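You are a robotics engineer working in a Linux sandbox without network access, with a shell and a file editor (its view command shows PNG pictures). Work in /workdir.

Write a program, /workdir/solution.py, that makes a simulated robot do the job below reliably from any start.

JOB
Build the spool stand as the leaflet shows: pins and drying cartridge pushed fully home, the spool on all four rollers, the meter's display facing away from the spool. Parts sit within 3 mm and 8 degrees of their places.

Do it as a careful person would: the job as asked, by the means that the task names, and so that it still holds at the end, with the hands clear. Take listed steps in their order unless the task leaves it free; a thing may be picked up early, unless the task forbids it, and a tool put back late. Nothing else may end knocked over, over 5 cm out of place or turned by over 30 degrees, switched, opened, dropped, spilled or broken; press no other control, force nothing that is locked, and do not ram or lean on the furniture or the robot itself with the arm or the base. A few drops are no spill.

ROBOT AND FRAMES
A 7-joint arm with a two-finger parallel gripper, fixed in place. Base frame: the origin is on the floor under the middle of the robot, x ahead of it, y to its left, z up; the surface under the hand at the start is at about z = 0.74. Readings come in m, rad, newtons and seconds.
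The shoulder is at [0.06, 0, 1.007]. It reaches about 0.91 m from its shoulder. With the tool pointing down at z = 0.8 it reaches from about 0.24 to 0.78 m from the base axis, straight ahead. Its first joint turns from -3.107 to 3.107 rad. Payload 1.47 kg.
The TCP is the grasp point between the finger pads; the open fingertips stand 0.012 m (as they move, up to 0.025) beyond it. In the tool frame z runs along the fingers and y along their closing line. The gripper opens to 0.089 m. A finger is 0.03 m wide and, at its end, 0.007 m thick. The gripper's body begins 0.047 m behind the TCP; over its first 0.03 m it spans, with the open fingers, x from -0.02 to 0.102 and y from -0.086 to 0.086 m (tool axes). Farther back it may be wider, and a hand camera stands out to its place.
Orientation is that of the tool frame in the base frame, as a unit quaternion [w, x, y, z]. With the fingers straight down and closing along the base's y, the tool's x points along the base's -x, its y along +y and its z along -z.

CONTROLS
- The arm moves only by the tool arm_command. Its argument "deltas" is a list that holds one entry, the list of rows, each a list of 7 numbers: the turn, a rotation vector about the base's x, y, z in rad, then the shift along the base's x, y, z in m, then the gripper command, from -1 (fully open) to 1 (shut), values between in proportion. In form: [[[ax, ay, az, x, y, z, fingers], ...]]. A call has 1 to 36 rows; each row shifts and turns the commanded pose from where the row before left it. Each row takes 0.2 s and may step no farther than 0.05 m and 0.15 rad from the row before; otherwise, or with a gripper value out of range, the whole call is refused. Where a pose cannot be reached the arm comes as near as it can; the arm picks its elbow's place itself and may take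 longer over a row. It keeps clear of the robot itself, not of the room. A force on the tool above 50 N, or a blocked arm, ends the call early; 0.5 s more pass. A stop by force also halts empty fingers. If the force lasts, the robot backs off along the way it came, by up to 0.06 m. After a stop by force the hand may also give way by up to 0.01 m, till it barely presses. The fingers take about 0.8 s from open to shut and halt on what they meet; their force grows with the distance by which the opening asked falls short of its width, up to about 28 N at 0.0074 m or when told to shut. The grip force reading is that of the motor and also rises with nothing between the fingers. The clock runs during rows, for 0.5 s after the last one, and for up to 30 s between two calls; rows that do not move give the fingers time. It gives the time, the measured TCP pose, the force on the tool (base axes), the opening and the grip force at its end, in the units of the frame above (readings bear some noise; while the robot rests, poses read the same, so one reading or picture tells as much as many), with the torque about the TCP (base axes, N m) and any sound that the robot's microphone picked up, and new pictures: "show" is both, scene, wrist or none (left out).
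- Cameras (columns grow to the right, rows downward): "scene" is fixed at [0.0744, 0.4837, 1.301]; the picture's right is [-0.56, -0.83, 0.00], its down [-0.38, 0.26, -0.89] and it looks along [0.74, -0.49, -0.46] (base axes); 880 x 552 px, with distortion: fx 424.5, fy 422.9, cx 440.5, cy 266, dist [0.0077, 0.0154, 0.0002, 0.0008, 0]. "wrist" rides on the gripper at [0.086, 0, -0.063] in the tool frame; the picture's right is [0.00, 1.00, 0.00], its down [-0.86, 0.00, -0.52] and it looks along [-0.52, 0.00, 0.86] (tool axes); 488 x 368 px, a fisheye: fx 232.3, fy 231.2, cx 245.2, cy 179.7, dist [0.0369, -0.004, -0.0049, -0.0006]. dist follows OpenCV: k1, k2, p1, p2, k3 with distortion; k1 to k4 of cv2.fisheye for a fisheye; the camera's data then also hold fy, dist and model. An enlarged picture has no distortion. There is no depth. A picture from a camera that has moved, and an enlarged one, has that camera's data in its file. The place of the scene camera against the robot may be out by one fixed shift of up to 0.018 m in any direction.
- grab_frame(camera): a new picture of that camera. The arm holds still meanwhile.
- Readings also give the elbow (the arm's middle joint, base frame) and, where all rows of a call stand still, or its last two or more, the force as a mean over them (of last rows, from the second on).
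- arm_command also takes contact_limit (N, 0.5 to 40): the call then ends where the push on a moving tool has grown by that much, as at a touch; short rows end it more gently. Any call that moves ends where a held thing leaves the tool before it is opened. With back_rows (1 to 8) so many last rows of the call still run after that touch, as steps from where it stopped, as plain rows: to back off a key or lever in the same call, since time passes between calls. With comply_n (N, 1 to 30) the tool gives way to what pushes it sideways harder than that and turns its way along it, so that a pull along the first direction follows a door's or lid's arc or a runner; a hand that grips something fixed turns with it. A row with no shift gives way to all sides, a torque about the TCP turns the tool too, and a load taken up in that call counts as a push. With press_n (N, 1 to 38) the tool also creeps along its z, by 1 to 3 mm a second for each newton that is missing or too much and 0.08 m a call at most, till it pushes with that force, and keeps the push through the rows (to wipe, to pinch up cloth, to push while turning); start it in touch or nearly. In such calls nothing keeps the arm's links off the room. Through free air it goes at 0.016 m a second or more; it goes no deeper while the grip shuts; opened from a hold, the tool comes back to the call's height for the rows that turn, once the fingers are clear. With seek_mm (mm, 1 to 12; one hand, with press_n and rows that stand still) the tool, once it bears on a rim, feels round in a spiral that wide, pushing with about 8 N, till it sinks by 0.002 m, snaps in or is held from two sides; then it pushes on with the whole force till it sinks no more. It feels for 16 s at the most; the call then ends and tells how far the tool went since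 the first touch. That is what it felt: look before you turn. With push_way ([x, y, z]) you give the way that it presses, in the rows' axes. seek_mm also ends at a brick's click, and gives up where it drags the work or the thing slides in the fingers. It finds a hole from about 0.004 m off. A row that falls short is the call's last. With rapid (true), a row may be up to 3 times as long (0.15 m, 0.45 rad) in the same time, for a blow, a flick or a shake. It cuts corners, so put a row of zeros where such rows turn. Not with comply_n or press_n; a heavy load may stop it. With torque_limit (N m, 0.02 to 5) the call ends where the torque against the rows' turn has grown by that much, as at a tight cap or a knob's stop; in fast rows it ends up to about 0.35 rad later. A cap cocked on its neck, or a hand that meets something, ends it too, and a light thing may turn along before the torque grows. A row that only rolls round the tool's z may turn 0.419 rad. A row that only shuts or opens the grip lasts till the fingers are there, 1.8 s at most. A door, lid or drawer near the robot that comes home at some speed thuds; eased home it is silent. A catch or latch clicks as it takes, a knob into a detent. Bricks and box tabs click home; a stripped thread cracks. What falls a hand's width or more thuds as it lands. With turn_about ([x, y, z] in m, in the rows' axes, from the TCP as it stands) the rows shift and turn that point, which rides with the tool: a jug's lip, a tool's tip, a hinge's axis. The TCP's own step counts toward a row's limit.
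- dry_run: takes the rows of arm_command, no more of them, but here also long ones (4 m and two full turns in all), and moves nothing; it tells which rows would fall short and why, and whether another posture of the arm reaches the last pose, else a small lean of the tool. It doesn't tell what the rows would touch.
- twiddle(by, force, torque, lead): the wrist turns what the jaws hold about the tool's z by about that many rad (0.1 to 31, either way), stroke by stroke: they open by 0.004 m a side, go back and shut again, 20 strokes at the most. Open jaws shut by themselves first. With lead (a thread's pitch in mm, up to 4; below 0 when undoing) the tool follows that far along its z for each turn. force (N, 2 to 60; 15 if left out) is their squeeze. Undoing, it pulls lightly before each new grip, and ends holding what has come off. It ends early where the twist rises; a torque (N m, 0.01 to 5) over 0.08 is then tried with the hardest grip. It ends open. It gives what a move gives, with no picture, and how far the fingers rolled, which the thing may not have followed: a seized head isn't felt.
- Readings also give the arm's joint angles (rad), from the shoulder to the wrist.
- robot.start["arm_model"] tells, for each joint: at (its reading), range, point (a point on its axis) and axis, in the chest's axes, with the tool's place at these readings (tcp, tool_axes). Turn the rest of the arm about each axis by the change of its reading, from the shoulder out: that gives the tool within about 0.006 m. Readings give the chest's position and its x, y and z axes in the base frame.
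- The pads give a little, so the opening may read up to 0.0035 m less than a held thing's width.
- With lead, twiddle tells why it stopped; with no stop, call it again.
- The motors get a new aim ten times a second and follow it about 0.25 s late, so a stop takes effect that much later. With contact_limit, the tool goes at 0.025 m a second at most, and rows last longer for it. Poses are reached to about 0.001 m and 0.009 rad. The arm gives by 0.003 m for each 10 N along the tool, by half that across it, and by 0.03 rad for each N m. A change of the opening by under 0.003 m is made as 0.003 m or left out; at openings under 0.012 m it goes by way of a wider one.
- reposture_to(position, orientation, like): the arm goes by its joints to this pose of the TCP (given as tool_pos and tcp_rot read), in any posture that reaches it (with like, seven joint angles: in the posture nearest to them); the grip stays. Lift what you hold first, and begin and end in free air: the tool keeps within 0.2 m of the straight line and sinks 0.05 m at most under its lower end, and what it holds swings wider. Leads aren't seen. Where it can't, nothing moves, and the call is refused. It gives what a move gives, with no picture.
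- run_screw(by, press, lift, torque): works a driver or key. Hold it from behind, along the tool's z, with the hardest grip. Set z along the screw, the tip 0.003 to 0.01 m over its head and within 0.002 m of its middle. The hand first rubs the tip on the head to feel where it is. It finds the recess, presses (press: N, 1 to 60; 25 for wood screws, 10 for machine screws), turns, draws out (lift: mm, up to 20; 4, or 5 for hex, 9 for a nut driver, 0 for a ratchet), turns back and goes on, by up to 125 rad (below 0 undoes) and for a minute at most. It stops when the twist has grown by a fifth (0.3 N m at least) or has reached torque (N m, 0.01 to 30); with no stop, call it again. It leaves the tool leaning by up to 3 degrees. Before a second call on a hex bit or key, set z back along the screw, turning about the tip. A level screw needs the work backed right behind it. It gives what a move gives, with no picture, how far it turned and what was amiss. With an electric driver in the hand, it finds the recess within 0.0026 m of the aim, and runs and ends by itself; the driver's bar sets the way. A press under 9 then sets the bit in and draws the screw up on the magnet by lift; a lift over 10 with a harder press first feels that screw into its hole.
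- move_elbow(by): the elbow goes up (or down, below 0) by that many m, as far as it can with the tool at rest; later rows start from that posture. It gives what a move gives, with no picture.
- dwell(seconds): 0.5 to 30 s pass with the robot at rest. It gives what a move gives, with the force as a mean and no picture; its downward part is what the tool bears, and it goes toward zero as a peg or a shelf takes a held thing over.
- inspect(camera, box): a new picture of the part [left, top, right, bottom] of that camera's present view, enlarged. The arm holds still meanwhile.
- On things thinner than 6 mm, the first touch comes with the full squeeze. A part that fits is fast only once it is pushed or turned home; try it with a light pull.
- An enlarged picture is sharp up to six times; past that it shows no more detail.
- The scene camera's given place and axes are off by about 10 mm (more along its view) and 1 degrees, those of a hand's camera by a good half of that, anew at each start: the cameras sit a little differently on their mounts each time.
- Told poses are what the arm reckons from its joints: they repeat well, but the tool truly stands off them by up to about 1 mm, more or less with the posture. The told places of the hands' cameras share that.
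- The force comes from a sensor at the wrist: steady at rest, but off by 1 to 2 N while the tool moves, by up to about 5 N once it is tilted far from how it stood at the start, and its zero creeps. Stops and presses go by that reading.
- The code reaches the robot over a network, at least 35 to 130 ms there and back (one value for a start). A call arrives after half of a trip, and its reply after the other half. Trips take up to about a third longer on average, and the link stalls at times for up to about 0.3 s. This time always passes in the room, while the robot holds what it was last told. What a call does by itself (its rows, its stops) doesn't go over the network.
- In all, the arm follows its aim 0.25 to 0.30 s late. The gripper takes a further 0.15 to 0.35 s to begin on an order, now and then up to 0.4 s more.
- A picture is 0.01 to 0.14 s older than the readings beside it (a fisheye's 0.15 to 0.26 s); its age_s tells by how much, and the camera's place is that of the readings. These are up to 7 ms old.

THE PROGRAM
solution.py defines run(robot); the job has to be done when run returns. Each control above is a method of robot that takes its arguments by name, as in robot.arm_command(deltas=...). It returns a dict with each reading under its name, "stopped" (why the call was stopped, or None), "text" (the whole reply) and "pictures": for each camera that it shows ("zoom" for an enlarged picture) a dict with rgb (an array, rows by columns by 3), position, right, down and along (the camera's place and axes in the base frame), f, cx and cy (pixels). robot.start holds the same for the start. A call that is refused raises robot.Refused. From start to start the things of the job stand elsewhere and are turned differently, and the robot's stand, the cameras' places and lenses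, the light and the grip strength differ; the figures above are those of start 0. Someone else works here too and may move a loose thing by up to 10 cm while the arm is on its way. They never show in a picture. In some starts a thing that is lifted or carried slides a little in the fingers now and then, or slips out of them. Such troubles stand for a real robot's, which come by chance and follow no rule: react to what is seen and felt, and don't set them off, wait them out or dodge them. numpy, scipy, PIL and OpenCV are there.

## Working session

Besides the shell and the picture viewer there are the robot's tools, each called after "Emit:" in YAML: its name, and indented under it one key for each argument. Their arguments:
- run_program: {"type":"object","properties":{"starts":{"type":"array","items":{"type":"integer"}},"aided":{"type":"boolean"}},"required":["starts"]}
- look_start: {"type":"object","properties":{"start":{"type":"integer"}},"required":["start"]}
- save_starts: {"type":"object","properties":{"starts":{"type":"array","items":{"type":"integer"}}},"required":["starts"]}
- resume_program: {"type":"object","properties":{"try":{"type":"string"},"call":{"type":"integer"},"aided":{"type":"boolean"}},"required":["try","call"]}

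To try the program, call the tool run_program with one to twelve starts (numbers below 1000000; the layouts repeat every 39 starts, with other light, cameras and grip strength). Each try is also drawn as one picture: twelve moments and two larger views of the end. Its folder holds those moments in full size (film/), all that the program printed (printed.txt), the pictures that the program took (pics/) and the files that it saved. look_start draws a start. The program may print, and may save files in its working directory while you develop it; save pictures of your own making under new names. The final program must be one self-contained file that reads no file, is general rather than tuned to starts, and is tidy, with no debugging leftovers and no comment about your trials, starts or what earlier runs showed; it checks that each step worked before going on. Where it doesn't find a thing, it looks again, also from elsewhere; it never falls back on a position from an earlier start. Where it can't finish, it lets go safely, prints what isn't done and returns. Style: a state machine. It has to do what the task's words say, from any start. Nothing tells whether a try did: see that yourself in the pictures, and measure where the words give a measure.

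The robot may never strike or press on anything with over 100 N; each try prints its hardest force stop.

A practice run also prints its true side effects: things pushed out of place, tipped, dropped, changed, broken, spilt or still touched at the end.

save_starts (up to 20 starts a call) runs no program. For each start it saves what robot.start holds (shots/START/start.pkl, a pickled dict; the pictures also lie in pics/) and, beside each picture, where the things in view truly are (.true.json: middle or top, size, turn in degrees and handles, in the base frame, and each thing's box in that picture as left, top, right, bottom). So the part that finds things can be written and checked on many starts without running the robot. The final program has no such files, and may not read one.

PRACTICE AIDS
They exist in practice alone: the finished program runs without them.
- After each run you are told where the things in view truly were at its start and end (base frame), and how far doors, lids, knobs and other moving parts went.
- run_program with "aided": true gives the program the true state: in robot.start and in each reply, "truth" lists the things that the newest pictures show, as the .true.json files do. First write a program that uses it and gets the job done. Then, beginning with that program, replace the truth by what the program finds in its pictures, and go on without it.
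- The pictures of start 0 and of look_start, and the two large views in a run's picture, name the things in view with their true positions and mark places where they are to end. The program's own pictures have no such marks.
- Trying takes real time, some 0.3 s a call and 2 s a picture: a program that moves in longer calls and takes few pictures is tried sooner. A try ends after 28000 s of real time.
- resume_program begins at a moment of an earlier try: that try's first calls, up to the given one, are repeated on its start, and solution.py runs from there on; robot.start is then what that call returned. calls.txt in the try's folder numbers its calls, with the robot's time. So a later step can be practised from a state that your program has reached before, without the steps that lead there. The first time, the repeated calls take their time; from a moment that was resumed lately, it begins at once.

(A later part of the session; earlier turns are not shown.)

```bash
cd /workdir && wc runs/016_start0/trace.txt && cut -c1-190 runs/016_start0/trace.txt | head -150
```

```text
  572 11469 57768 runs/016_start0/trace.txt
== locate None c0 cpu0 real0
  c2 t5 3 [ 425.1  -61.5 1101.1] e [ 0.1  0.3 -0.3] 10 F [0.6, -0.1, -0.2] w88.8 q3 -0.0 q7 -0.0 
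   #0 find_base base [468.3 -76.6 739.5] [  0.1   0.2 -92.6] d [-1.1 -0.2 -0.5  3.1 -1.5 59.6] m1.00 s0.80 c0.98 seen1.00 = 1.29
== calibrate None c3 cpu3 real6
  c4 t12 21 [ 431.1 -133.9 1101.5] e [ 1.2 -0.1  0.1] 5 F [0.0, 0.2, -0.2] w88.8 q3 0.3 q7 1.7 
  c5 t19 5 [ 430.6 -133.6  953.6] e [0.7 0.2 0.5] 5 F [-0.2, 0.4, -0.2] w88.8 q3 0.4 q7 1.7 
   #1 calibrate base [466.6 -69.2 739.2] [  0.1  -0.5 -92.8] d [-1.8  7.3 -0.8 -9.3 -1.8 -3. ] m1.29 s0.83 c1.00 seen1.00 = 1.33
  c7 t22 12 [ 513.5 -128.1  953. ] e [ 0.3  0.8 -0.1] 7 F [-0.1, 0.0, -0.2] w88.8 q3 0.3 q7 0.6 
   #2 calibrate base [464.9 -75.5 741.7] [  1.1  -0.4 -93.2] d [ -3.5   1.1   1.7  -8.7 -19.1 -10.5] m1.23 s0.63 c0.64 seen1.00 = 0.95
  c9 t26 13 [528.3 -40.8 953.1] e [0.7 0.5 0. ] 6 F [-0.2, 0.2, -0.2] w88.8 q3 0.4 q7 -0.6 
   #3 calibrate base [467.4 -78.7 739. ] [  0.1   0.3 -92.9] d [-1.  -2.1 -1.   4.2 -2.8 30. ] m0.87 s0.79 c0.99 seen1.00 = 1.29
  c11 t30 12 [450.8  -9.5 952.8] e [ 0.7  0.6 -0.3] 4 F [-0.1, 0.3, -0.1] w88.8 q3 0.4 q7 -2.0 
   #4 calibrate base [472.8 -75.6 739.5] [ -0.3   0.2 -92.8] d [ 4.4  1.  -0.5  4.5  5.7 30.8] m0.85 s0.82 c0.98 seen1.00 = 1.31
== survey None c12 cpu4 real22
  c13 t36 21 [ 407.6  145.  1100.8] e [ 1.4 -0.1  0.1] 7 F [0.1, 0.3, 0.3] w88.8 q3 0.5 q7 -0.4 
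  c15 t38 9 [ 427.9  -67.9 1100.6] e [ 1.9 -0.5 -0.1] 11 F [0.2, -0.1, 0.0] w88.8 q3 0.1 q7 -0.2 
  c17 t41 9 [ 342.  -263.9 1100.7] e [ 0.5 -0.5  0. ] 9 F [0.7, -0.5, -0.4] w88.8 q3 -0.2 q7 0.0 
   leaflet [730.  50. 740.] [  0.   0. -92.]
   #8 find_base base [469.7 -73.4 741. ] [  0.    0.1 -93.1] d [ -1.1   0.2   1.    1.   -0.9 -54.6] m1.07 s0.84 c0.98 seen1.00 = 1.33
  c19 t49 22 [ 582.5  251.1 1099.7] e [ 0.   0.3 -1. ] 10 F [-0.3, 0.5, 0.0] w88.8 q3 -0.0 q7 -0.9 
  c20 t53 4 [ 619.1  267.2 1029.5] e [-0.1  0.6  0. ] 10 F [-0.2, 0.2, -0.1] w88.8 q3 -0.0 q7 -0.9 
   #9 identify spool [599.7 186.1 825.7] [ 0.  -0.1 92.1] d [ -0.   -7.2   0.7   2.2   0.2 -68.5] m0.65 s0.84 c0.77 seen1.00 = 1.22
  c22 t58 17 [ 562.3 -240.  1029.5] e [0.2 0.8 0. ] 12 F [-0.3, 0.1, 0.0] w88.8 q3 -0.5 q7 -0.2 
  c24 t63 4 [ 562.  -240.6  947.5] e [-0.1  0.2  0.3] 8 F [-0.4, 0.4, -0.2] w88.8 q3 -0.5 q7 -0.2 
   #10 identify cartridge [ 504.6 -228.5  775.3] [-0.   0.  73.4] d [  -5.1  -10.2    1.3   -0.2    0.  -185.5] m0.31 s0.87 c0.10 seen1.00 = 0.92
  c26 t66 6 [ 429.6 -213.5  947.5] e [0.3 0.1 0.3] 8 F [0.0, 0.1, -0.3] w88.8 q3 -0.5 q7 0.0 
  c28 t69 2 [ 428.6 -214.   916. ] e [-0.7 -0.4 -0.5] 3 F [-0.2, 0.4, -0.1] w88.8 q3 -0.6 q7 -0.0 
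   #11 identify roller [ 386.3 -194.7  762.9] [-0.   0.  92.1] d [ -1.6  -1.7   1.9  -0.2  -0.  -67.7] m1.08 s0.96 c0.92 seen1.00 = 1.42
  c30 t73 10 [432.7  63.5 916.2] e [-0.2  0.3 -0.3] 6 F [-0.2, 0.4, 0.0] w88.8 q3 -0.2 q7 0.1 
   #12 identify roller [386.6  57.5 763.5] [ 0.   0.  91.1] d [ -0.5   1.    2.5  -0.1   0.  124.7] m0.71 s0.95 c0.77 seen1.00 = 1.34
  c32 t77 11 [ 370.7 -219.5  916.2] e [-0.5 -0.1 -0.3] 10 F [-0.3, 0.4, -0.2] w88.8 q3 -0.6 q7 0.1 
   #13 identify roller [ 330.5 -196.8  763.1] [ 0.  -0.  92.1] d [ -0.8  -0.9   2.1   0.2   0.  -67.6] m1.08 s0.96 c0.88 seen1.00 = 1.40
  c35 t82 11 [376.2  63.6 917.2] e [-0.3  0.6  0.7] 6 F [-0.3, 0.2, -0.2] w88.8 q3 -0.2 q7 0.1 
   #14 identify roller [330.8  56.5 763.7] [-0.   0.  91.1] d [  -0.1    1.2    2.7   -0.5   -0.1 -295.1] m0.49 s0.94 c0.74 seen1.00 = 1.31
  c37 t86 13 [ 430.5 -304.7  922.5] e [ 0.3 -0.1 -0. ] 6 F [-0.2, 0.1, -0.2] w88.8 q3 -0.6 q7 -0.1 
   #15 identify pin [ 388.2 -263.7  762.7] [-0.  -0.3 92.2] d [ -2.5  12.9  -0.8   5.8  -0.6 142.5] m1.27 s0.93 c1.00 seen1.00 = 1.43
  c40 t90 4 [ 371.8 -309.7  922.8] e [-0.4 -0.2  0.3] 9 F [-0.3, 0.1, 0.0] w88.8 q3 -0.7 q7 -0.1 
   #16 identify pin [ 332.  -265.1  762.5] [-0.2 -0.3 92.1] d [  5.2   7.1  15.5 134.8   5.4 -66.8] m1.39 s0.93 c1.00 seen1.00 = 1.43
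  c43 t96 16 [431.4 157.1 922.5] e [-0.4  1.  -0.1] 7 F [-0.7, 0.0, -0.3] w88.8 q3 -0.1 q7 0.1 
   #17 identify pin [385.3 126.3 762.7] [ -0.3  -0.  -89.2] d [   8.6   -9.5   15.7 -130.9   -1.9  -90.6] m1.07 s0.93 c0.92 seen1.00 = 1.39
  c45 t99 4 [374.8 157.6 922.8] e [0.  0.4 0.2] 6 F [-0.2, 0.1, -0.1] w88.8 q3 -0.1 q7 0.1 
   #18 identify pin [329.  125.5 763.1] [ -0.3  -0.1 -89.2] d [   8.3   -8.7   16.1 -132.8   -2.2  -89.5] m1.09 s0.93 c0.98 seen1.00 = 1.42
  c47 t105 20 [ 488.1 -427.3  955.1] e [-0.8  0.2 -0.6] 4 F [-0.5, 0.3, 0.1] w88.8 q3 -0.7 q7 -0.3 
   #19 identify guide [ 438.1 -383.7  777.4] [  0.2  -1.2 100.9] d [  -7.2    5.7   -3.6   18.6    9.3 -124.3] m1.22 s0.63 c0.67 seen1.00 = 0.96
  c50 t112 16 [ 559.7 -428.6  955.6] e [-0.3  0.5 -0.2] 4 F [-0.5, 0.2, 0.3] w88.8 q3 -0.7 q7 1.6 
  c52 t116 2 [ 560.4 -428.8  915.9] e [ 0.4  0.3 -0.5] 4 F [-0.7, 0.2, 0.1] w88.8 q3 -0.2 q7 1.8 
   #20 identify meter [ 601.4 -402.3  758.6] [-179.7   -5.5   32.2] d [ -0.5   1.1   2.6  50.6 -82.4 143.9] m0.62 s0.83 c0.98 seen1.00 = 1.32
  c54 t125 35 [ 596.6 -376.1  916.4] e [ 1.8 -0.7 -0. ] 6 F [-0.7, 0.2, 0.0] w88.8 q3 0.5 q7 -2.2 
  c56 t129 2 [ 594.1 -375.7  882.8] e [-0.7 -0.3 -0.4] 3 F [-0.6, 0.2, 0.1] w88.8 q3 0.4 q7 -2.3 
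   #21 sight_part meter [ 598.5 -403.7  758.9] [176.6  -4.3  34.8] d [ -2.9  -1.4   0.2 -66.4 -18.6  39.5] m0.66 s0.61 c0.75 seen1.00 = 0.99
   display (np.float64(-1.0), np.float32(1.0561143))
== choose None c57 cpu22 real93
== reach roller 1 c57 cpu22 real94
  c58 t131 1 [ 594.1 -375.5  882.9] e [-0.7 -0.1 -0.3] 3 F [-0.5, 0.2, 0.1] w42.0 q3 0.4 q7 -2.3 
  c59 t134 16 [385.7  57.2 882.5] e [-0.9 -0.3 -0.7] 2 F [-0.2, 0.1, -0.1] w42.0 q3 0.7 q7 -1.7 
  c61 t138 3 [386.3  57.9 830.3] e [-0.3  0.4 -0.1] 6 F [-0.4, 0.3, -0.1] w42.0 q3 0.6 q7 -1.6 
   #22 reach roller [386.9  57.5 763.2] [-0.   0.2 91.1] d [ 0.3 -0.  -0.3 -2.8 -0.  69.9] m1.14 s0.89 c0.85 seen1.00 = 1.32
== grasp roller 1 c62 cpu22 real99
  c63 t142 6 [387.   57.2 780.5] e [ 0.1 -0.3  0.4] 8 F [-0.5, 0.2, 0.0] w42.0 q3 0.6 q7 -1.5 
  c64 t144 1 [387.   57.2 780.5] e [ 0.1 -0.3  0.4] 8 F [-0.5, 0.2, 0.1] w30.0 q3 0.6 q7 -1.5 
  c65 t146 6 [386.6  57.8 820.4] e [-0.3  0.3  0.3] 8 F [-0.8, 0.4, -0.2] w30.0 q3 0.6 q7 -1.6 
== carry roller 1 c65 cpu22 real104 held [ 0.  -0.  16.9] [-180.   -0.    0.]
  c66 t152 26 [454.4 -52.3 848.1] e [-0.1  0.6 -0.1] 8 F [-0.4, 0.4, -0.4] w29.5 q3 0.9 q7 1.4 
   #23 sight_held roller [454.1 -53.  831.9] [  0.1   0.2 -92.5] d [ 0.2 -0.1  0.4  2.6 -0.1 -0.1] m1.56 s0.80 c0.97 seen0.89 = 1.28
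   #24 sight_base base [468.4 -73.2 739.6] [  0.   -0.1 -92.9] d [ -0.    0.9  -0.4  -1.   -0.4 -32.6] m1.22 s0.81 c1.00 seen0.91 = 1.31
== align roller 1 c68 cpu23 real111 held [ 0.1 -0.2 16.5] [-180.    -0.1    0. ]
  c69 t155 3 [454.2 -52.6 827.4] e [-0.  -0.9  0. ] 6 F [-0.3, 0.4, -0.2] w29.5 q3 0.9 q7 1.5 
   #25 sight_held roller [454.1 -53.8 811.5] [ -0.2  -0.3 -92.9] d [-0.  -0.5  0.4 -2.7  0.2  2.9] m1.67 s0.91 c1.00 seen0.90 = 1.41
   #26 sight_base base [468.2 -73.2 739.8] [  0.1  -0.1 -92.9] d [ -0.1   0.   -0.2  -1.1  -1.5 -35.2] m0.71 s0.86 c1.00 seen0.27 = 1.36
== lower_in roller 1 c70 cpu23 real113 held [ 0.6 -0.1 16.1] [-180.     0.    -0.2]
  c71 t156 2 [454.  -50.9 825.8] e [-0.1  0.4  0.6] 6 F [-0.1, 0.0, -0.2] w29.5 q3 0.9 q7 1.5 
  c72 t158 7 [453.8 -51.2 821.9] e [-0.3  0.1  0.2] 7 F [-0.4, 0.3, 0.0] w29.5 q3 0.9 q7 1.5 STOP
  c73 t159 2 [454.9 -52.  825.9] e [ 0.8 -0.3  0.7] 5 F [-0.4, 0.5, -0.7] w29.5 q3 0.9 q7 1.5 
  c74 t160 7 [453.8 -51.8 821.5] e [-0.3 -0.1 -0.2] 7 F [-0.6, 0.4, 0.2] w29.5 q3 0.9 q7 1.5 STOP
  c75 t161 2 [454.5 -51.  825.4] e [ 0.4 -0.2  0.2] 5 F [-0.3, 0.6, -0.1] w29.5 q3 0.9 q7 1.5 
  c76 t162 7 [454.3 -51.1 820.8] e [ 0.2 -0.3  0.1] 7 F [-0.4, 0.0, -0.3] w29.5 q3 0.9 q7 1.5 STOP
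  c77 t163 3 [454.  -51.  847.4] e [-0.1  0.3  0.2] 7 F [-0.4, 0.4, -0.1] w29.5 q3 0.9 q7 1.4 
== carry roller 1 c77 cpu23 real120 held [ 0.6 -0.1 16.1] [-180.     0.    -0.2]
  c78 t165 3 [454.  -51.  847.3] e [-0.1  0.3  0.1] 7 F [-0.5, 0.4, -0.2] w29.5 q3 0.9 q7 1.4 
   #27 sight_held roller [454.4 -51.7 832.4] [ -0.1  -3.6 -93.2] d [  0.1   0.5   0.9 -58.4   3.1  -3.6] m1.37 s0.80 c0.96 seen0.90 = 1.28
   #28 sight_base base [468.8 -73.2 739.7] [  0.1  -0.1 -92.9] d [ 0.5 -0.  -0.3 -1.5 -0.9  0. ] m1.57 s0.82 c1.00 seen0.89 = 1.32
== align roller 1 c80 cpu23 real123 held [ 0.1 -0.2 15.2] [-180.     3.4    0.1]
  c81 t168 3 [454.9 -52.8 826.1] e [ 0.3 -0.1 -0. ] 7 F [-0.4, 0.7, -0.3] w29.5 q3 0.8 q7 1.4 
   #29 sight_held roller [455.  -52.9 811.3] [  0.   -1.1 -93. ] d [ -0.   -0.3   0.3 -16.    0.9   2.9] m1.67 s0.86 c1.00 seen0.90 = 1.36
   #30 sight_base base [468.6 -73.  739.8] [  0.1  -0.1 -92.9] d [-0.2  0.2 -0.2 -1.  -2.3 35.1] m0.71 s0.85 c1.00 seen0.27 = 1.35
== lower_in roller 1 c82 cpu24 real125 held [ 0.4 -0.2 14.8] [180.    4.3  -0.1]
  c83 t169 2 [454.7 -53.1 824.2] e [ 0.3 -0.7  0.4] 6 F [-0.5, 0.4, 0.0] w29.5 q3 0.8 q7 1.4 
  c84 t170 7 [454.9 -53.1 821.1] e [ 0.5 -0.7  0.2] 6 F [-1.1, 0.6, 0.9] w29.5 q3 0.8 q7 1.4 STOP
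  c85 t172 2 [454.9 -53.2 824.2] e [ 0.5 -0.3  0.4] 7 F [-0.5, 0.4, -0.3] w29.5 q3 0.8 q7 1.4 
  c86 t173 7 [455.2 -53.  820.9] e [ 0.8 -0.1  0. ] 9 F [-0.4, 0.5, 0.5] w29.5 q3 0.8 q7 1.4 STOP
  c87 t174 2 [454.5 -52.7 824.2] e [ 0.1 -0.8  0.4] 7 F [-0.7, 0.2, -0.3] w29.5 q3 0.8 q7 1.4 
  c88 t175 7 [454.2 -52.5 820.4] e [-0.2 -0.6  0. ] 6 F [-0.4, 0.6, -0.2] w29.5 q3 0.8 q7 1.4 STOP
  c89 t176 3 [454.6 -52.6 846.3] e [ 0.2 -0.2  0.5] 7 F [-0.5, 0.4, -0.4] w29.5 q3 0.8 q7 1.3 
== carry roller 1 c89 cpu24 real132 held [ 0.4 -0.2 14.8] [180.    4.3  -0.1]
  c90 t177 3 [454.7 -52.7 846. ] e [ 0.4 -0.3  0.2] 8 F [-0.5, 0.5, -0.1] w29.5 q3 0.8 q7 1.3 
   #31 sight_held roller [454.9 -52.2 831.4] [  0.5   0.2 -93.2] d [ 0.1  0.3  0.2  7.1 -0.4 -3.5] m1.60 s0.85 c0.95 seen0.90 = 1.33
   #32 sight_base base [468.4 -73.1 739.5] [  0.1  -0.1 -92.9] d [-0.1 -0.2 -0.5 -1.  -1.7 -0.1] m1.54 s0.84 c1.00 seen0.85 = 1.34
== align roller 1 c92 cpu24 real135 held [ 0.  -0.2 14.7] [-180.     3.9    0.1]
  c93 t180 3 [454.  -52.2 825.2] e [-0.   0.6 -0.2] 7 F [-0.6, 0.5, -0.2] w29.5 q3 0.8 q7 1.4 
   #33 sight_held roller [454.5 -52.1 810.9] [  0.5  -1.1 -92.9] d [ -0.1  -0.3   0.3 -22.2   1.2   6. ] m1.67 s0.83 c0.99 seen0.90 = 1.32
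   #34 sight_base base [468.6 -73.2 739.9] [  0.1  -0.1 -92.9] d [ 0.2 -0.1 -0.1 -1.1 -2.4 -0.4] m0.83 s0.85 c1.00 seen0.27 = 1.35
== lower_in roller 1 c94 cpu24 real137 held [ 0.3 -0.2 14.4] [180.    5.1  -0.3]
  c95 t182 2 [453.9 -52.8 823.3] e [-0.3  0.1 -0.1] 3 F [-0.6, 0.4, 0.0] w29.5 q3 0.8 q7 1.4 
  c96 t184 7 [453.8 -52.8 796.1] e [-0.4  0.1 -0.1] 3 F [-0.2, 0.4, 0.3] w29.5 q3 0.8 q7 1.4 STOP
   #35 sight_base base [468.5 -73.5 739.9] [  0.2  -0.1 -92.9] d [ -0.2  -0.3  -0.1  -1.2  -2.9 -34.6] m0.39 s0.94 c0.62 seen0.14 = 1.25
   #36 sight_held roller [454.3 -52.4 781.8] [  0.6  -0.1 -93.1] d [-0.  -0.   0.2 -2.8  0.1 -3.5] m1.49 s0.90 c0.95 seen0.70 = 1.38
== release roller 1 c97 cpu24 real141 held [ 0.3 -0.1 14.2] [-180.     5.3   -0.1]
  c98 t186 1 [453.8 -52.8 796.1] e [-0.4  0.1 -0.1] 3 F [-0.4, 0.5, -0.3] w41.5 q3 0.8 q7 1.4 
  c99 t188 6 [453.3 -57.2 846.4] e [-0.2  0.1  0.4] 3 F [-0.4, 0.2, -0.2] w41.5 q3 0.8 q7 1.3 
== check roller 1 c99 cpu24 real143
   #37 sight_base base [468.4 -73.3 740.3] [  0.1  -0.1 -92.9] d [ -0.1   0.2   0.3  -1.6  -2.  -33.9] m0.44 s0.89 c1.00 seen0.16 = 1.39
   #38 sight_part roller [454.2 -52.2 782.1] [  0.1  -0.  -93. ] d [-0.1 -0.2 -0.9  0.7 -0.  -2.9] m1.72 s0.96 c0.99 seen0.81 = 1.45
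== choose roller 1 c100 cpu25 real144
== reach roller 2 c100 cpu25 real144
  c101 t189 1 [453.3 -57.2 846.2] e [-0.2  0.1  0.2] 3 F [-0.5, 0.2, -0.2] w41.5 q3 0.8 q7 1.3 
  c102 t191 7 [ 386.2 -194.5  845.2] e [-0.1  0.2 -0.8] 4 F [-0.5, 0.6, -0.3] w41.5 q3 0.6 q7 0.9 
  c104 t193 2 [ 386.3 -194.6  830.5] e [0.  0.1 0.6] 6 F [-0.4, 0.4, 0.0] w41.5 q3 0.6 q7 0.9 
   #39 reach roller [ 386.9 -194.2  762.9] [ 0.   0.1 92.1] d [  0.7   0.5  -0.   -1.2  -0.  -70.1] m1.02 s0.91 c0.85 seen1.00 = 1.33
== grasp roller 2 c105 cpu25 real148
  c106 t197 6 [ 387.2 -195.   780.7] e [ 0.3 -0.8  0.8] 7 F [-0.3, 0.5, -0.2] w41.5 q3 0.5 q7 1.1 
  c107 t199 1 [ 387.2 -195.   780.7] e [ 0.3 -0.8  0.8] 7 F [-0.2, 0.5, -0.1] w30.0 q3 0.5 q7 1.1 
  c108 t200 6 [ 387.1 -194.5  821. ] e [ 0.2 -0.3  1.1] 7 F [-0.6, 0.2, -0.5] w30.0 q3 0.5 q7 1.0 
== carry roller 2 c108 cpu25 real152 held [-0.   0.  16.9] [180.   0. 180.]
  c109 t202 6 [452.3 -93.7 849.6] e [ 0.1 -0.7  1.1] 9 F [-0.4, 0.4, -0.6] w30.0 q3 0.8 q7 1.3 
  c111 t204 2 [451.9 -92.3 848. ] e [-0.3  0.7 -0.5] 6 F [-0.5, 0.2, -0.5] w30.0 q3 0.8 q7 1.3 
   #40 sight_held roller [452.5 -91.4 830.2] [-0.4  1.  87.2] d [  0.3   1.5  -1.1 -11.4   0.5  -2.1] m1.35 s0.76 c0.98 seen0.95 = 1.25
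   #41 sight_base base [468.5 -73.4 739.7] [  0.1  -0.1 -92.8] d [ 0.1 -0.1 -0.3 -1.5 -1.1  0.3] m1.57 s0.85 c1.00 seen0.89 = 1.35
== align roller 2 c112 cpu26 real156 held [-1.5 -0.2 18. ] [ 180.    -0.7 -179.9]
  c113 t207 3 [451.5 -94.5 829. ] e [-0.6  0.3 -0. ] 3 F [-0.5, 0.1, -0.4] w30.0 q3 0.8 q7 1.4 
   #42 sight_held roller [451.7 -93.7 811.4] [-0.2  0.3 87.2] d [-0.  -0.4  0.4  0.3 -0.  -1.3] m1.52 s0.87 c0.99 seen0.96 = 1.36
   #43 sight_base base [468.2 -73.2 739.7] [  0.1  -0.  -92.9] d [-0.2  0.2 -0.3 -0.8 -1.6 -0.5] m0.89 s0.83 c1.00 seen0.30 = 1.33
== lower_in roller 2 c114 cpu26 real158 held [-1.1 -0.2 17.6] [ 180.    -0.6 -179.8]
  c115 t208 2 [451.6 -94.3 826.7] e [-0.3 -0.1  0.1] 4 F [-0.4, 0.4, -0.5] w30.0 q3 0.8 q7 1.4 
  c116 t209 7 [451.8 -94.2 823.7] e [-0.1 -0.   0.1] 4 F [-0.4, 0.6, -0.3] w30.0 q3 0.8 q7 1.4 STOP
  c117 t210 2 [451.9 -94.3 827. ] e [0.  0.4 0.4] 4 F [-0.4, 0.3, -0.4] w30.0 q3 0.8 q7 1.4 
  c118 t212 7 [451.9 -94.2 823.4] e [ 0.   0.5 -0.2] 4 F [-0.5, 0.7, -0.4] w30.0 q3 0.8 q7 1.4 STOP
  c119 t213 2 [451.3 -93.6 826.4] e [-0.6  0.1 -0.2] 4 F [-0.6, 0.4, -0.6] w30.0 q3 0.8 q7 1.4 
  c120 t215 7 [451.8 -93.7 799. ] e [-0.1 -0.   0.1] 4 F [-0.5, 0.1, 0.4] w29.5 q3 0.8 q7 1.5 STOP
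   #44 sight_base base [468.1 -73.6 740. ] [  0.2  -0.  -92.9] d [-0.1 -0.4 -0.  -0.9 -3.5 34.5] m0.38 s0.92 c0.45 seen0.15 = 1.14
   #45 sight_held roller [452.  -93.2 781.9] [-0.2  0.1 87.2] d [ 0.   0.   0.5  2.1 -0.1  1. ] m1.39 s0.92 c1.00 seen0.68 = 1.42
== release roller 2 c121 cpu26 real166 held [-1.1 -0.2 17.1] [ 180.    -0.5 -179.9]
  c122 t217 1 [451.8 -93.7 799. ] e [-0.1 -0.   0.1] 4 F [-0.5, 0.0, -0.1] w41.5 q3 0.8 q7 1.5 
  c123 t218 5 [452.1 -94.5 849.1] e [ 0.3 -0.3  0.2] 4 F [-0.4, 0.3, -0.4] w41.5 q3 0.8 q7 1.3 
== check roller 2 c123 cpu26 real169
   #46 sight_base base [467.9 -73.4 740. ] [  0.1  -0.  -92.8] d [-0.2  0.2  0.  -0.5 -1.2  0.9] m0.56 s0.90 c1.00 seen0.16 = 1.40
   #47 sight_part roller [451.9 -93.4 782.5] [  0.1   0.1 -92.7] d [ 0.1 -0.3 -0.4  2.6 -0.1  2.9] m1.68 s0.95 c0.95 seen0.80 = 1.43
== choose roller 2 c124 cpu26 real169
== reach roller 3 c124 cpu27 real169
  c125 t220 1 [452.1 -94.5 848.9] e [ 0.3 -0.3  0. ] 4 F [-0.3, 0.2, -0.4] w41.5 q3 0.8 q7 1.3 
  c126 t226 26 [332.2  56.9 849.4] e [1.4 0.4 0.5] 2 F [-0.5, 0.1, -0.5] w41.5 q3 0.4 q7 -1.6 
```

View /workdir/runs/016_start0/film.png

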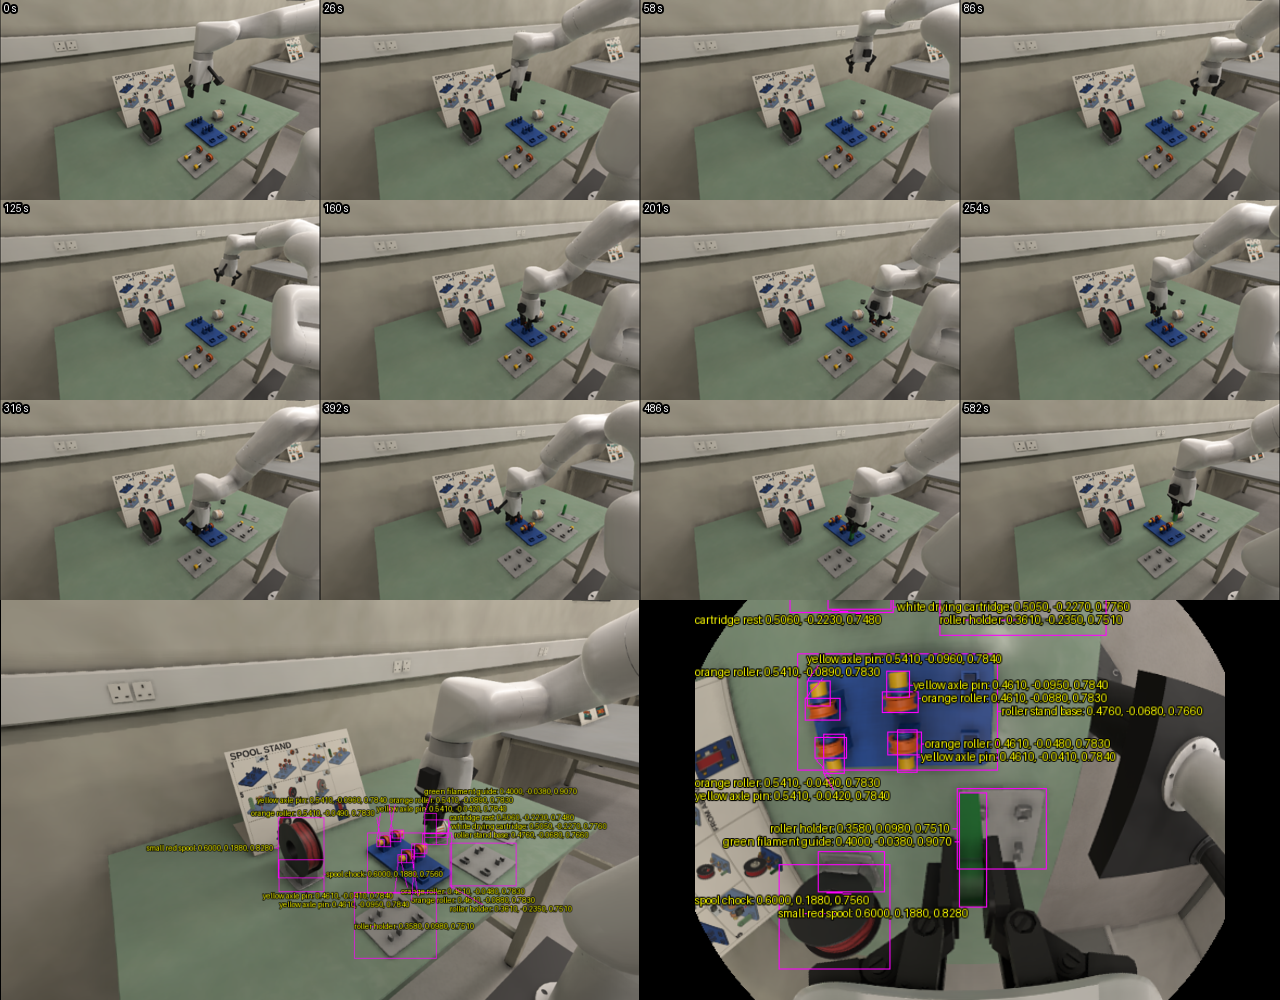

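```bash
cd /workdir && grep -n "== choose" runs/016_start0/trace.txt; awk '/== carry pin 2/{f=1} /== choose pin 2/{f=0} f' runs/016_start0/trace.txt | cut -c1-170; awk '/== reach guide/{f=1} f' runs/016_start0/trace.txt | cut -c1-170 | head -60
```

```text
52:== choose None c57 cpu22 real93
113:== choose roller 1 c100 cpu25 real144
147:== choose roller 2 c124 cpu26 real169
197:== choose roller 3 c159 cpu29 real213
226:== choose roller 4 c176 cpu30 real233
265:== choose pin 1 c201 cpu32 real268
301:== choose pin 2 c223 cpu34 real300
340:== choose pin 3 c247 cpu37 real333
392:== choose pin 4 c279 cpu40 real379
== carry pin 2 c208 cpu33 real278 held [-24.    0.   19.3] [ 180.    0. -180.]
  c209 t345 7 [ 412.9 -145.1  828.3] e [ 1.1 -0.1  0.3] 3 F [-0.5, -0.5, -0.7] w16.1 q3 0.3 q7 1.2 
  c210 t347 3 [ 450.2 -158.9  827. ] e [ 0.7 -0.7 -1. ] 4 F [-0.4, -0.2, -0.3] w16.1 q3 0.3 q7 1.3 
   #86 sight_held pin [ 451.3 -135.5  808.5] [-0.2  0.4 87.5] d [ 0.2  0.1  0.6 -5.3  0.3 10.7] m1.46 s0.87 c0.93 seen0.89 = 1.34
   #87 sight_base base [468.6 -74.7 739.6] [  0.1   0.  -92.8] d [-0.1  0.5 -0.4  0.4 -1.3  0.6] m1.68 s0.90 c0.99 seen0.52 = 1.39
== align pin 2 c211 cpu33 real282 held [-24.1  -0.2  18.6] [180.   -0.3 179.4]
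  c212 t350 3 [ 450.  -155.1  801.8] e [ 0.9 -0.1  0.2] 7 F [-0.5, -0.2, -0.3] w16.1 q3 0.3 q7 1.3 
   #88 sight_held pin [ 451.4 -131.1  782.9] [ 0.2  0.1 87. ] d [-0.1  0.7 -0.3  0.8 -0.  -1.5] m1.36 s0.91 c0.99 seen0.85 = 1.40
   #89 sight_base base [468.5 -74.8 739.8] [  0.1  -0.  -92.8] d [-0.1 -0.2 -0.2 -0.2 -2.3 -0.2] m1.10 s0.90 c1.00 seen0.33 = 1.40
== slide_in pin 2 c213 cpu34 real284 held [-24.8   0.   19. ] [180.   -0.3 179.5]
  c214 t351 2 [ 450.5 -153.   801.8] e [ 1.2 -0.2 -0.4] 6 F [-0.5, -0.3, -0.4] w16.1 q3 0.3 q7 1.3 
  c215 t353 5 [ 450.6 -140.8  801.6] e [ 0.7 -0.9 -0.6] 7 F [-1.2, -0.4, -0.3] w16.1 q3 0.3 q7 1.3 
   #90 sight_base base [468.9 -74.5 739.9] [  0.1  -0.  -92.8] d [ 0.5  0.4 -0.1 -0.3 -2.  -0. ] m0.67 s0.88 c0.94 seen0.22 = 1.34
   #91 sight_held pin [ 452.  -117.   783.2] [ 0.3 -0.  87.1] d [-0.  -0.7  0.5  2.7 -0.1  1. ] m1.43 s0.89 c0.97 seen0.72 = 1.38
  c217 t355 5 [ 452.  -128.5  801.8] e [ 1.  -0.7  0.1] 6 F [-1.2, 0.1, -0.3] w16.1 q3 0.3 q7 1.4 
   #92 sight_base base [469.9 -73.9 740.1] [  0.2   0.  -92.8] d [ 0.9  0.6  0.1  0.  -3.3 35. ] m0.27 s0.76 c0.70 seen0.10 = 1.11
   #93 sight_held pin [ 453.5 -105.2  783.9] [ 0.2 -0.3 87.1] d [ 0.  -0.2  0.3  4.7 -0.2  0.4] m1.45 s0.83 c0.99 seen0.64 = 1.33
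  c219 t356 3 [ 452.3 -123.6  801.8] e [ 0.3 -0.2  0.1] 1 F [-3.3, -1.4, 0.3] w16.1 q3 0.3 q7 1.4 
   #94 sight_base base [470.3 -68.8 740.2] [  0.1  -0.  -91.8] d [ 0.4  5.2  0.2 -0.1 -1.  17.8] m0.21 s0.53 c0.99 seen0.08 = 1.03
   #95 sight_held pin [ 453.9 -100.4  783.5] [-0.1 -0.  87.1] d [-0.   0.2 -0.2 -0.7  0.  -0.8] m1.44 s0.87 c1.00 seen0.63 = 1.37
== release pin 2 c220 cpu34 real297 held [-24.1   0.   18.3] [180.    0.1 179.4]
  c221 t358 1 [ 453.3 -124.2  801.8] e [ 1.3 -0.8  0.1] 1 F [-0.9, -0.3, -0.4] w28.3 q3 0.3 q7 1.4 
  c222 t360 5 [ 452.9 -123.8  852. ] e [ 0.9 -0.5  0.3] 1 F [-0.7, -0.2, -0.4] w28.3 q3 0.3 q7 1.3 
== check pin 2 c222 cpu34 real300
   #96 sight_base base [469.7 -74.  740.2] [  0.1  -0.1 -92.9] d [-0.6 -5.2  0.2 -1.4 -1.8 16.6] m0.36 s0.87 c1.00 seen0.10 = 1.37
   #97 sight_part pin [ 453.3 -101.1  784.2] [-0.1 -0.  87.4] d [-0.  -1.   0.5  1.9 -0.1  5.4] m1.83 s0.97 c1.00 seen0.74 = 1.47
== reach guide c279 cpu40 real379
  c280 t441 1 [ 541.1 -117.9  851. ] e [1.5 1.5 0.2] 5 F [0.0, -0.4, -0.5] w24.4 q3 -0.0 q7 1.3 
  c281 t444 11 [ 440.4 -385.3  865.2] e [1.6 0.1 0.6] 6 F [-0.4, -0.2, -0.7] w24.4 q3 -0.1 q7 0.5 
   #132 reach guide [ 441.2 -384.   779.7] [ -0.2  -2.  101.1] d [   3.1   -0.2    2.3   16.6   -2.9 -135.4] m0.99 s0.70 c0.89 seen1.00 = 1.14
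== grasp guide c282 cpu40 real382
  c283 t447 6 [ 442.7 -384.1  816.8] e [ 1.3  1.2 -0. ] 5 F [-0.6, -0.4, -0.3] w24.4 q3 -0.1 q7 0.5 
  c284 t448 1 [ 443.6 -384.7  816.9] e [2.2 0.6 0.1] 5 F [-1.2, -0.6, -0.1] w12.0 q3 -0.1 q7 0.5 
  c285 t450 6 [ 443.  -384.2  857.4] e [1.6 1.1 0.6] 5 F [-0.5, -0.5, -0.9] w12.0 q3 -0.1 q7 0.5 
== carry guide c285 cpu40 real386 held [ 0.  -0.  37.2] [-180.    0. -180.]
  c286 t453 12 [399.8 -37.9 862.8] e [1.  1.1 0.4] 4 F [-0.5, -0.4, -0.4] w12.0 q3 0.2 q7 1.4 
   #133 sight_held guide [399.7 -38.3 825.7] [ 0.9  2.2 89.9] d [ -0.    0.2  -0.3 -39.5  16.7  -2.3] m1.31 s0.91 c0.57 seen0.70 = 1.20
   #134 sight_base base [476.5 -68.4 740.2] [  0.1  -0.1 -90. ] d [  0.7   0.8   0.2  -0.8  -1.7 -34.6] m0.75 s0.84 c0.97 seen0.54 = 1.33
== align guide c287 cpu40 real390 held [-0.2  0.  37.5] [-179.    -2.3 -179.9]
  c288 t455 3 [399.9 -39.9 843.4] e [1.1 0.  0.3] 4 F [-0.7, -0.3, -0.6] w12.0 q3 0.1 q7 1.4 
   #135 sight_held guide [400.6 -40.5 807.2] [ 0.5 -0.8 90.2] d [ 0.1 -1.1  1.2 18.1 10.4  6.6] m1.26 s0.94 c0.53 seen0.72 = 1.20
   #136 sight_base base [476.4 -68.4 739.8] [  0.1  -0.1 -90. ] d [-0.2  0.  -0.2 -1.7 -2.   0.5] m0.80 s0.85 c0.95 seen0.27 = 1.32
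== lower_in guide c289 cpu41 real393 held [ 0.9 -0.  36.3] [-178.4   -1.2  179.8]
  c290 t456 2 [399.7 -36.9 839.7] e [1.5 1.2 0.3] 4 F [-0.6, -0.1, -0.6] w12.0 q3 0.1 q7 1.4 
  c291 t458 5 [399.6 -37.2 834.8] e [ 1.4  0.9 -0. ] 4 F [-0.9, -0.1, -0.3] w12.0 q3 0.1 q7 1.4 STOP
  c292 t459 2 [399.7 -38.3 839.3] e [ 1.5  0.3 -0.1] 2 F [-0.7, -0.3, -0.6] w12.0 q3 0.1 q7 1.4 
  c293 t460 5 [400.2 -38.6 835.5] e [ 2.  -0.  -0.2] 4 F [-0.8, -0.5, -0.3] w12.0 q3 0.1 q7 1.4 STOP
  c294 t461 2 [399.7 -37.2 838.7] e [ 1.5  0.4 -0.7] 4 F [-0.6, -0.4, -0.5] w12.0 q3 0.1 q7 1.4 
  c295 t462 5 [399.8 -37.3 835.1] e [ 1.6  0.3 -0.2] 4 F [-0.8, -0.4, -0.5] w12.0 q3 0.1 q7 1.4 STOP
  c296 t463 3 [399.4 -37.4 860.9] e [ 1.2  0.7 -0.5] 2 F [-0.7, -0.2, -0.8] w12.0 q3 0.1 q7 1.4 
== carry guide c296 cpu41 real403 held [ 0.9 -0.  36.3] [-178.4   -1.2  179.8]
  c297 t465 3 [399.4 -37.4 860.9] e [ 1.2  0.7 -0.5] 2 F [-0.6, -0.3, -0.7] w12.0 q3 0.1 q7 1.4 
   #137 sight_held guide [400.4 -37.7 823.9] [-0.4  0.5 90.1] d [ 0.   0.4 -0.6 -4.6 -4.7 -1.4] m1.20 s0.94 c0.60 seen0.72 = 1.24
   #138 sight_base base [476.4 -68.4 739.8] [  0.1  -0.  -90.1] d [ 0.1 -0.1 -0.2 -0.4 -1.1 -1.1] m1.52 s0.86 c0.95 seen0.58 = 1.33
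== align guide c298 cpu41 real405 held [ 0.6 -0.1 36.8] [-178.7   -1.5  179.8]
  c299 t467 3 [400.  -37.8 841.8] e [ 1.5  0.9 -0.2] 5 F [-0.6, -0.5, -0.6] w12.0 q3 0.1 q7 1.4 
   #139 sight_held guide [400.7 -38.2 805.5] [ 0.3 -0.1 90.4] d [-0.  -0.4  0.6  4.2  3.4  4.8] m1.22 s0.95 c0.49 seen0.72 = 1.19
   #140 sight_base base [476.4 -68.  739.7] [  0.1  -0.1 -90.1] d [ -0.    0.4  -0.3  -1.   -1.5 -34.6] m0.72 s0.87 c0.93 seen0.26 = 1.33
== lower_in guide c300 cpu41 real408 held [ 1.  -0.1 36.2] [-178.5   -1.2  179.6]
  c301 t468 2 [400.  -37.8 838.8] e [ 1.6 -0.1 -0.5] 3 F [-0.3, -0.4, -0.3] w12.0 q3 0.1 q7 1.4 
  c302 t469 5 [400.1 -36.6 835.5] e [ 1.7  1.1 -0.1] 4 F [-1.0, -0.3, -0.1] w12.0 q3 0.1 q7 1.4 STOP
  c303 t470 2 [399.8 -37.7 839. ] e [ 1.4  0.5 -0.3] 6 F [-0.4, -0.3, -0.6] w12.0 q3 0.1 q7 1.4 
  c304 t472 5 [399.8 -37.6 835. ] e [ 1.4  0.6 -0.2] 4 F [-1.0, -0.1, -0.6] w12.0 q3 0.1 q7 1.4 STOP
  c305 t473 2 [400.5 -36.9 839.2] e [ 2.1  0.3 -0.1] 5 F [-0.4, -0.2, -0.5] w12.0 q3 0.1 q7 1.4 
  c306 t474 5 [399.6 -36.8 834.9] e [1.2 0.4 0.2] 1 F [-0.8, -0.1, -0.5] w12.0 q3 0.1 q7 1.4 STOP
  c307 t475 3 [399.5 -36.7 861.3] e [1.1 1.  0. ] 3 F [-0.5, -0.5, -0.8] w12.0 q3 0.1 q7 1.4 
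== carry guide c307 cpu41 real418 held [ 1.  -0.1 36.2] [-178.5   -1.2  179.6]
  c308 t477 3 [399.5 -36.7 861.3] e [1.1 1.  0. ] 3 F [-0.6, -0.5, -0.8] w12.0 q3 0.1 q7 1.4 
   #141 sight_held guide [400.7 -37.6 824.6] [-0.3  0.2 90. ] d [ 0.   0.  -0.1 -0.2 -2.3  2.6] m1.22 s0.89 c0.60 seen0.72 = 1.19
   #142 sight_base base [476.6 -68.4 739.6] [  0.1  -0.  -90.1] d [ 0.1 -0.3 -0.4 -0.6 -0.9 34.9] m0.75 s0.86 c0.95 seen0.58 = 1.33
== align guide c309 cpu42 real420 held [ 0.9 -0.1 36.4] [-178.6   -1.2  179.4]
  c310 t479 3 [399.7 -37.1 841.7] e [1.1 1.  0.4] 6 F [-0.6, -0.4, -0.4] w12.0 q3 0.1 q7 1.4 
   #143 sight_held guide [401.  -37.7 805.8] [-0.2  0.1 89.9] d [-0.  -0.   0.2  1.4  2.3 -1.6] m1.22 s0.96 c0.55 seen0.72 = 1.24
   #144 sight_base base [476.5 -68.2 739.9] [  0.1  -0.1 -90. ] d [-0.1  0.1 -0.1 -1.4 -1.8  0.1] m0.84 s0.88 c0.92 seen0.27 = 1.34
== lower_in guide c311 cpu42 real422 held [ 1.  -0.1 36.2] [-178.5   -1.2  179.5]
  c312 t480 2 [399.9 -36.8 839.7] e [1.5 1.  0.3] 2 F [-0.4, 0.0, -0.5] w12.0 q3 0.1 q7 1.4 
  c313 t481 5 [399.8 -36.9 835.4] e [1.4 0.9 0.1] 2 F [-0.6, -0.5, -0.6] w12.0 q3 0.1 q7 1.4 STOP
  c314 t482 2 [399.4 -37.8 839.6] e [1.  0.5 0.2] 3 F [-0.4, -0.3, -0.6] w12.0 q3 0.1 q7 1.4 
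  c315 t484 5 [399.5 -37.6 834.7] e [ 1.1  0.7 -0.2] 1 F [-0.8, -0.4, -0.5] w12.0 q3 0.1 q7 1.4 STOP
  c316 t485 2 [400.  -35.9 839.4] e [ 1.6  1.4 -0. ] 2 F [-0.4, -0.3, -0.6] w12.0 q3 0.1 q7 1.4 
  c317 t486 5 [399.7 -36.8 834.8] e [ 1.3  0.5 -0.1] 2 F [-0.8, -0.3, -0.1] w12.0 q3 0.1 q7 1.4 STOP
  c318 t487 3 [399.4 -36.6 861.2] e [ 1.   1.2 -0.2] 3 F [-0.5, -0.2, -0.9] w12.0 q3 0.1 q7 1.4 
== carry guide c318 cpu42 real432 held [ 1.  -0.1 36.2] [-178.5   -1.2  179.5]
  c319 t488 3 [399.3 -36.5 860.9] e [ 0.9  1.3 -0.5] 2 F [-0.6, -0.3, -0.9] w12.0 q3 0.1 q7 1.4 
   #145 sight_held guide [400.4 -37.5 824.5] [-0.4  0.3 89.7] d [-0.   0.2 -0.3 -2.  -4.5 -4.6] m1.23 s0.95 c0.60 seen0.72 = 1.25
   #146 sight_base base [476.6 -68.5 739.9] [  0.1  -0.  -90.1] d [ 0.1 -0.3 -0.1 -0.8 -1.3 -0.2] m1.51 s0.86 c0.94 seen0.58 = 1.33
```

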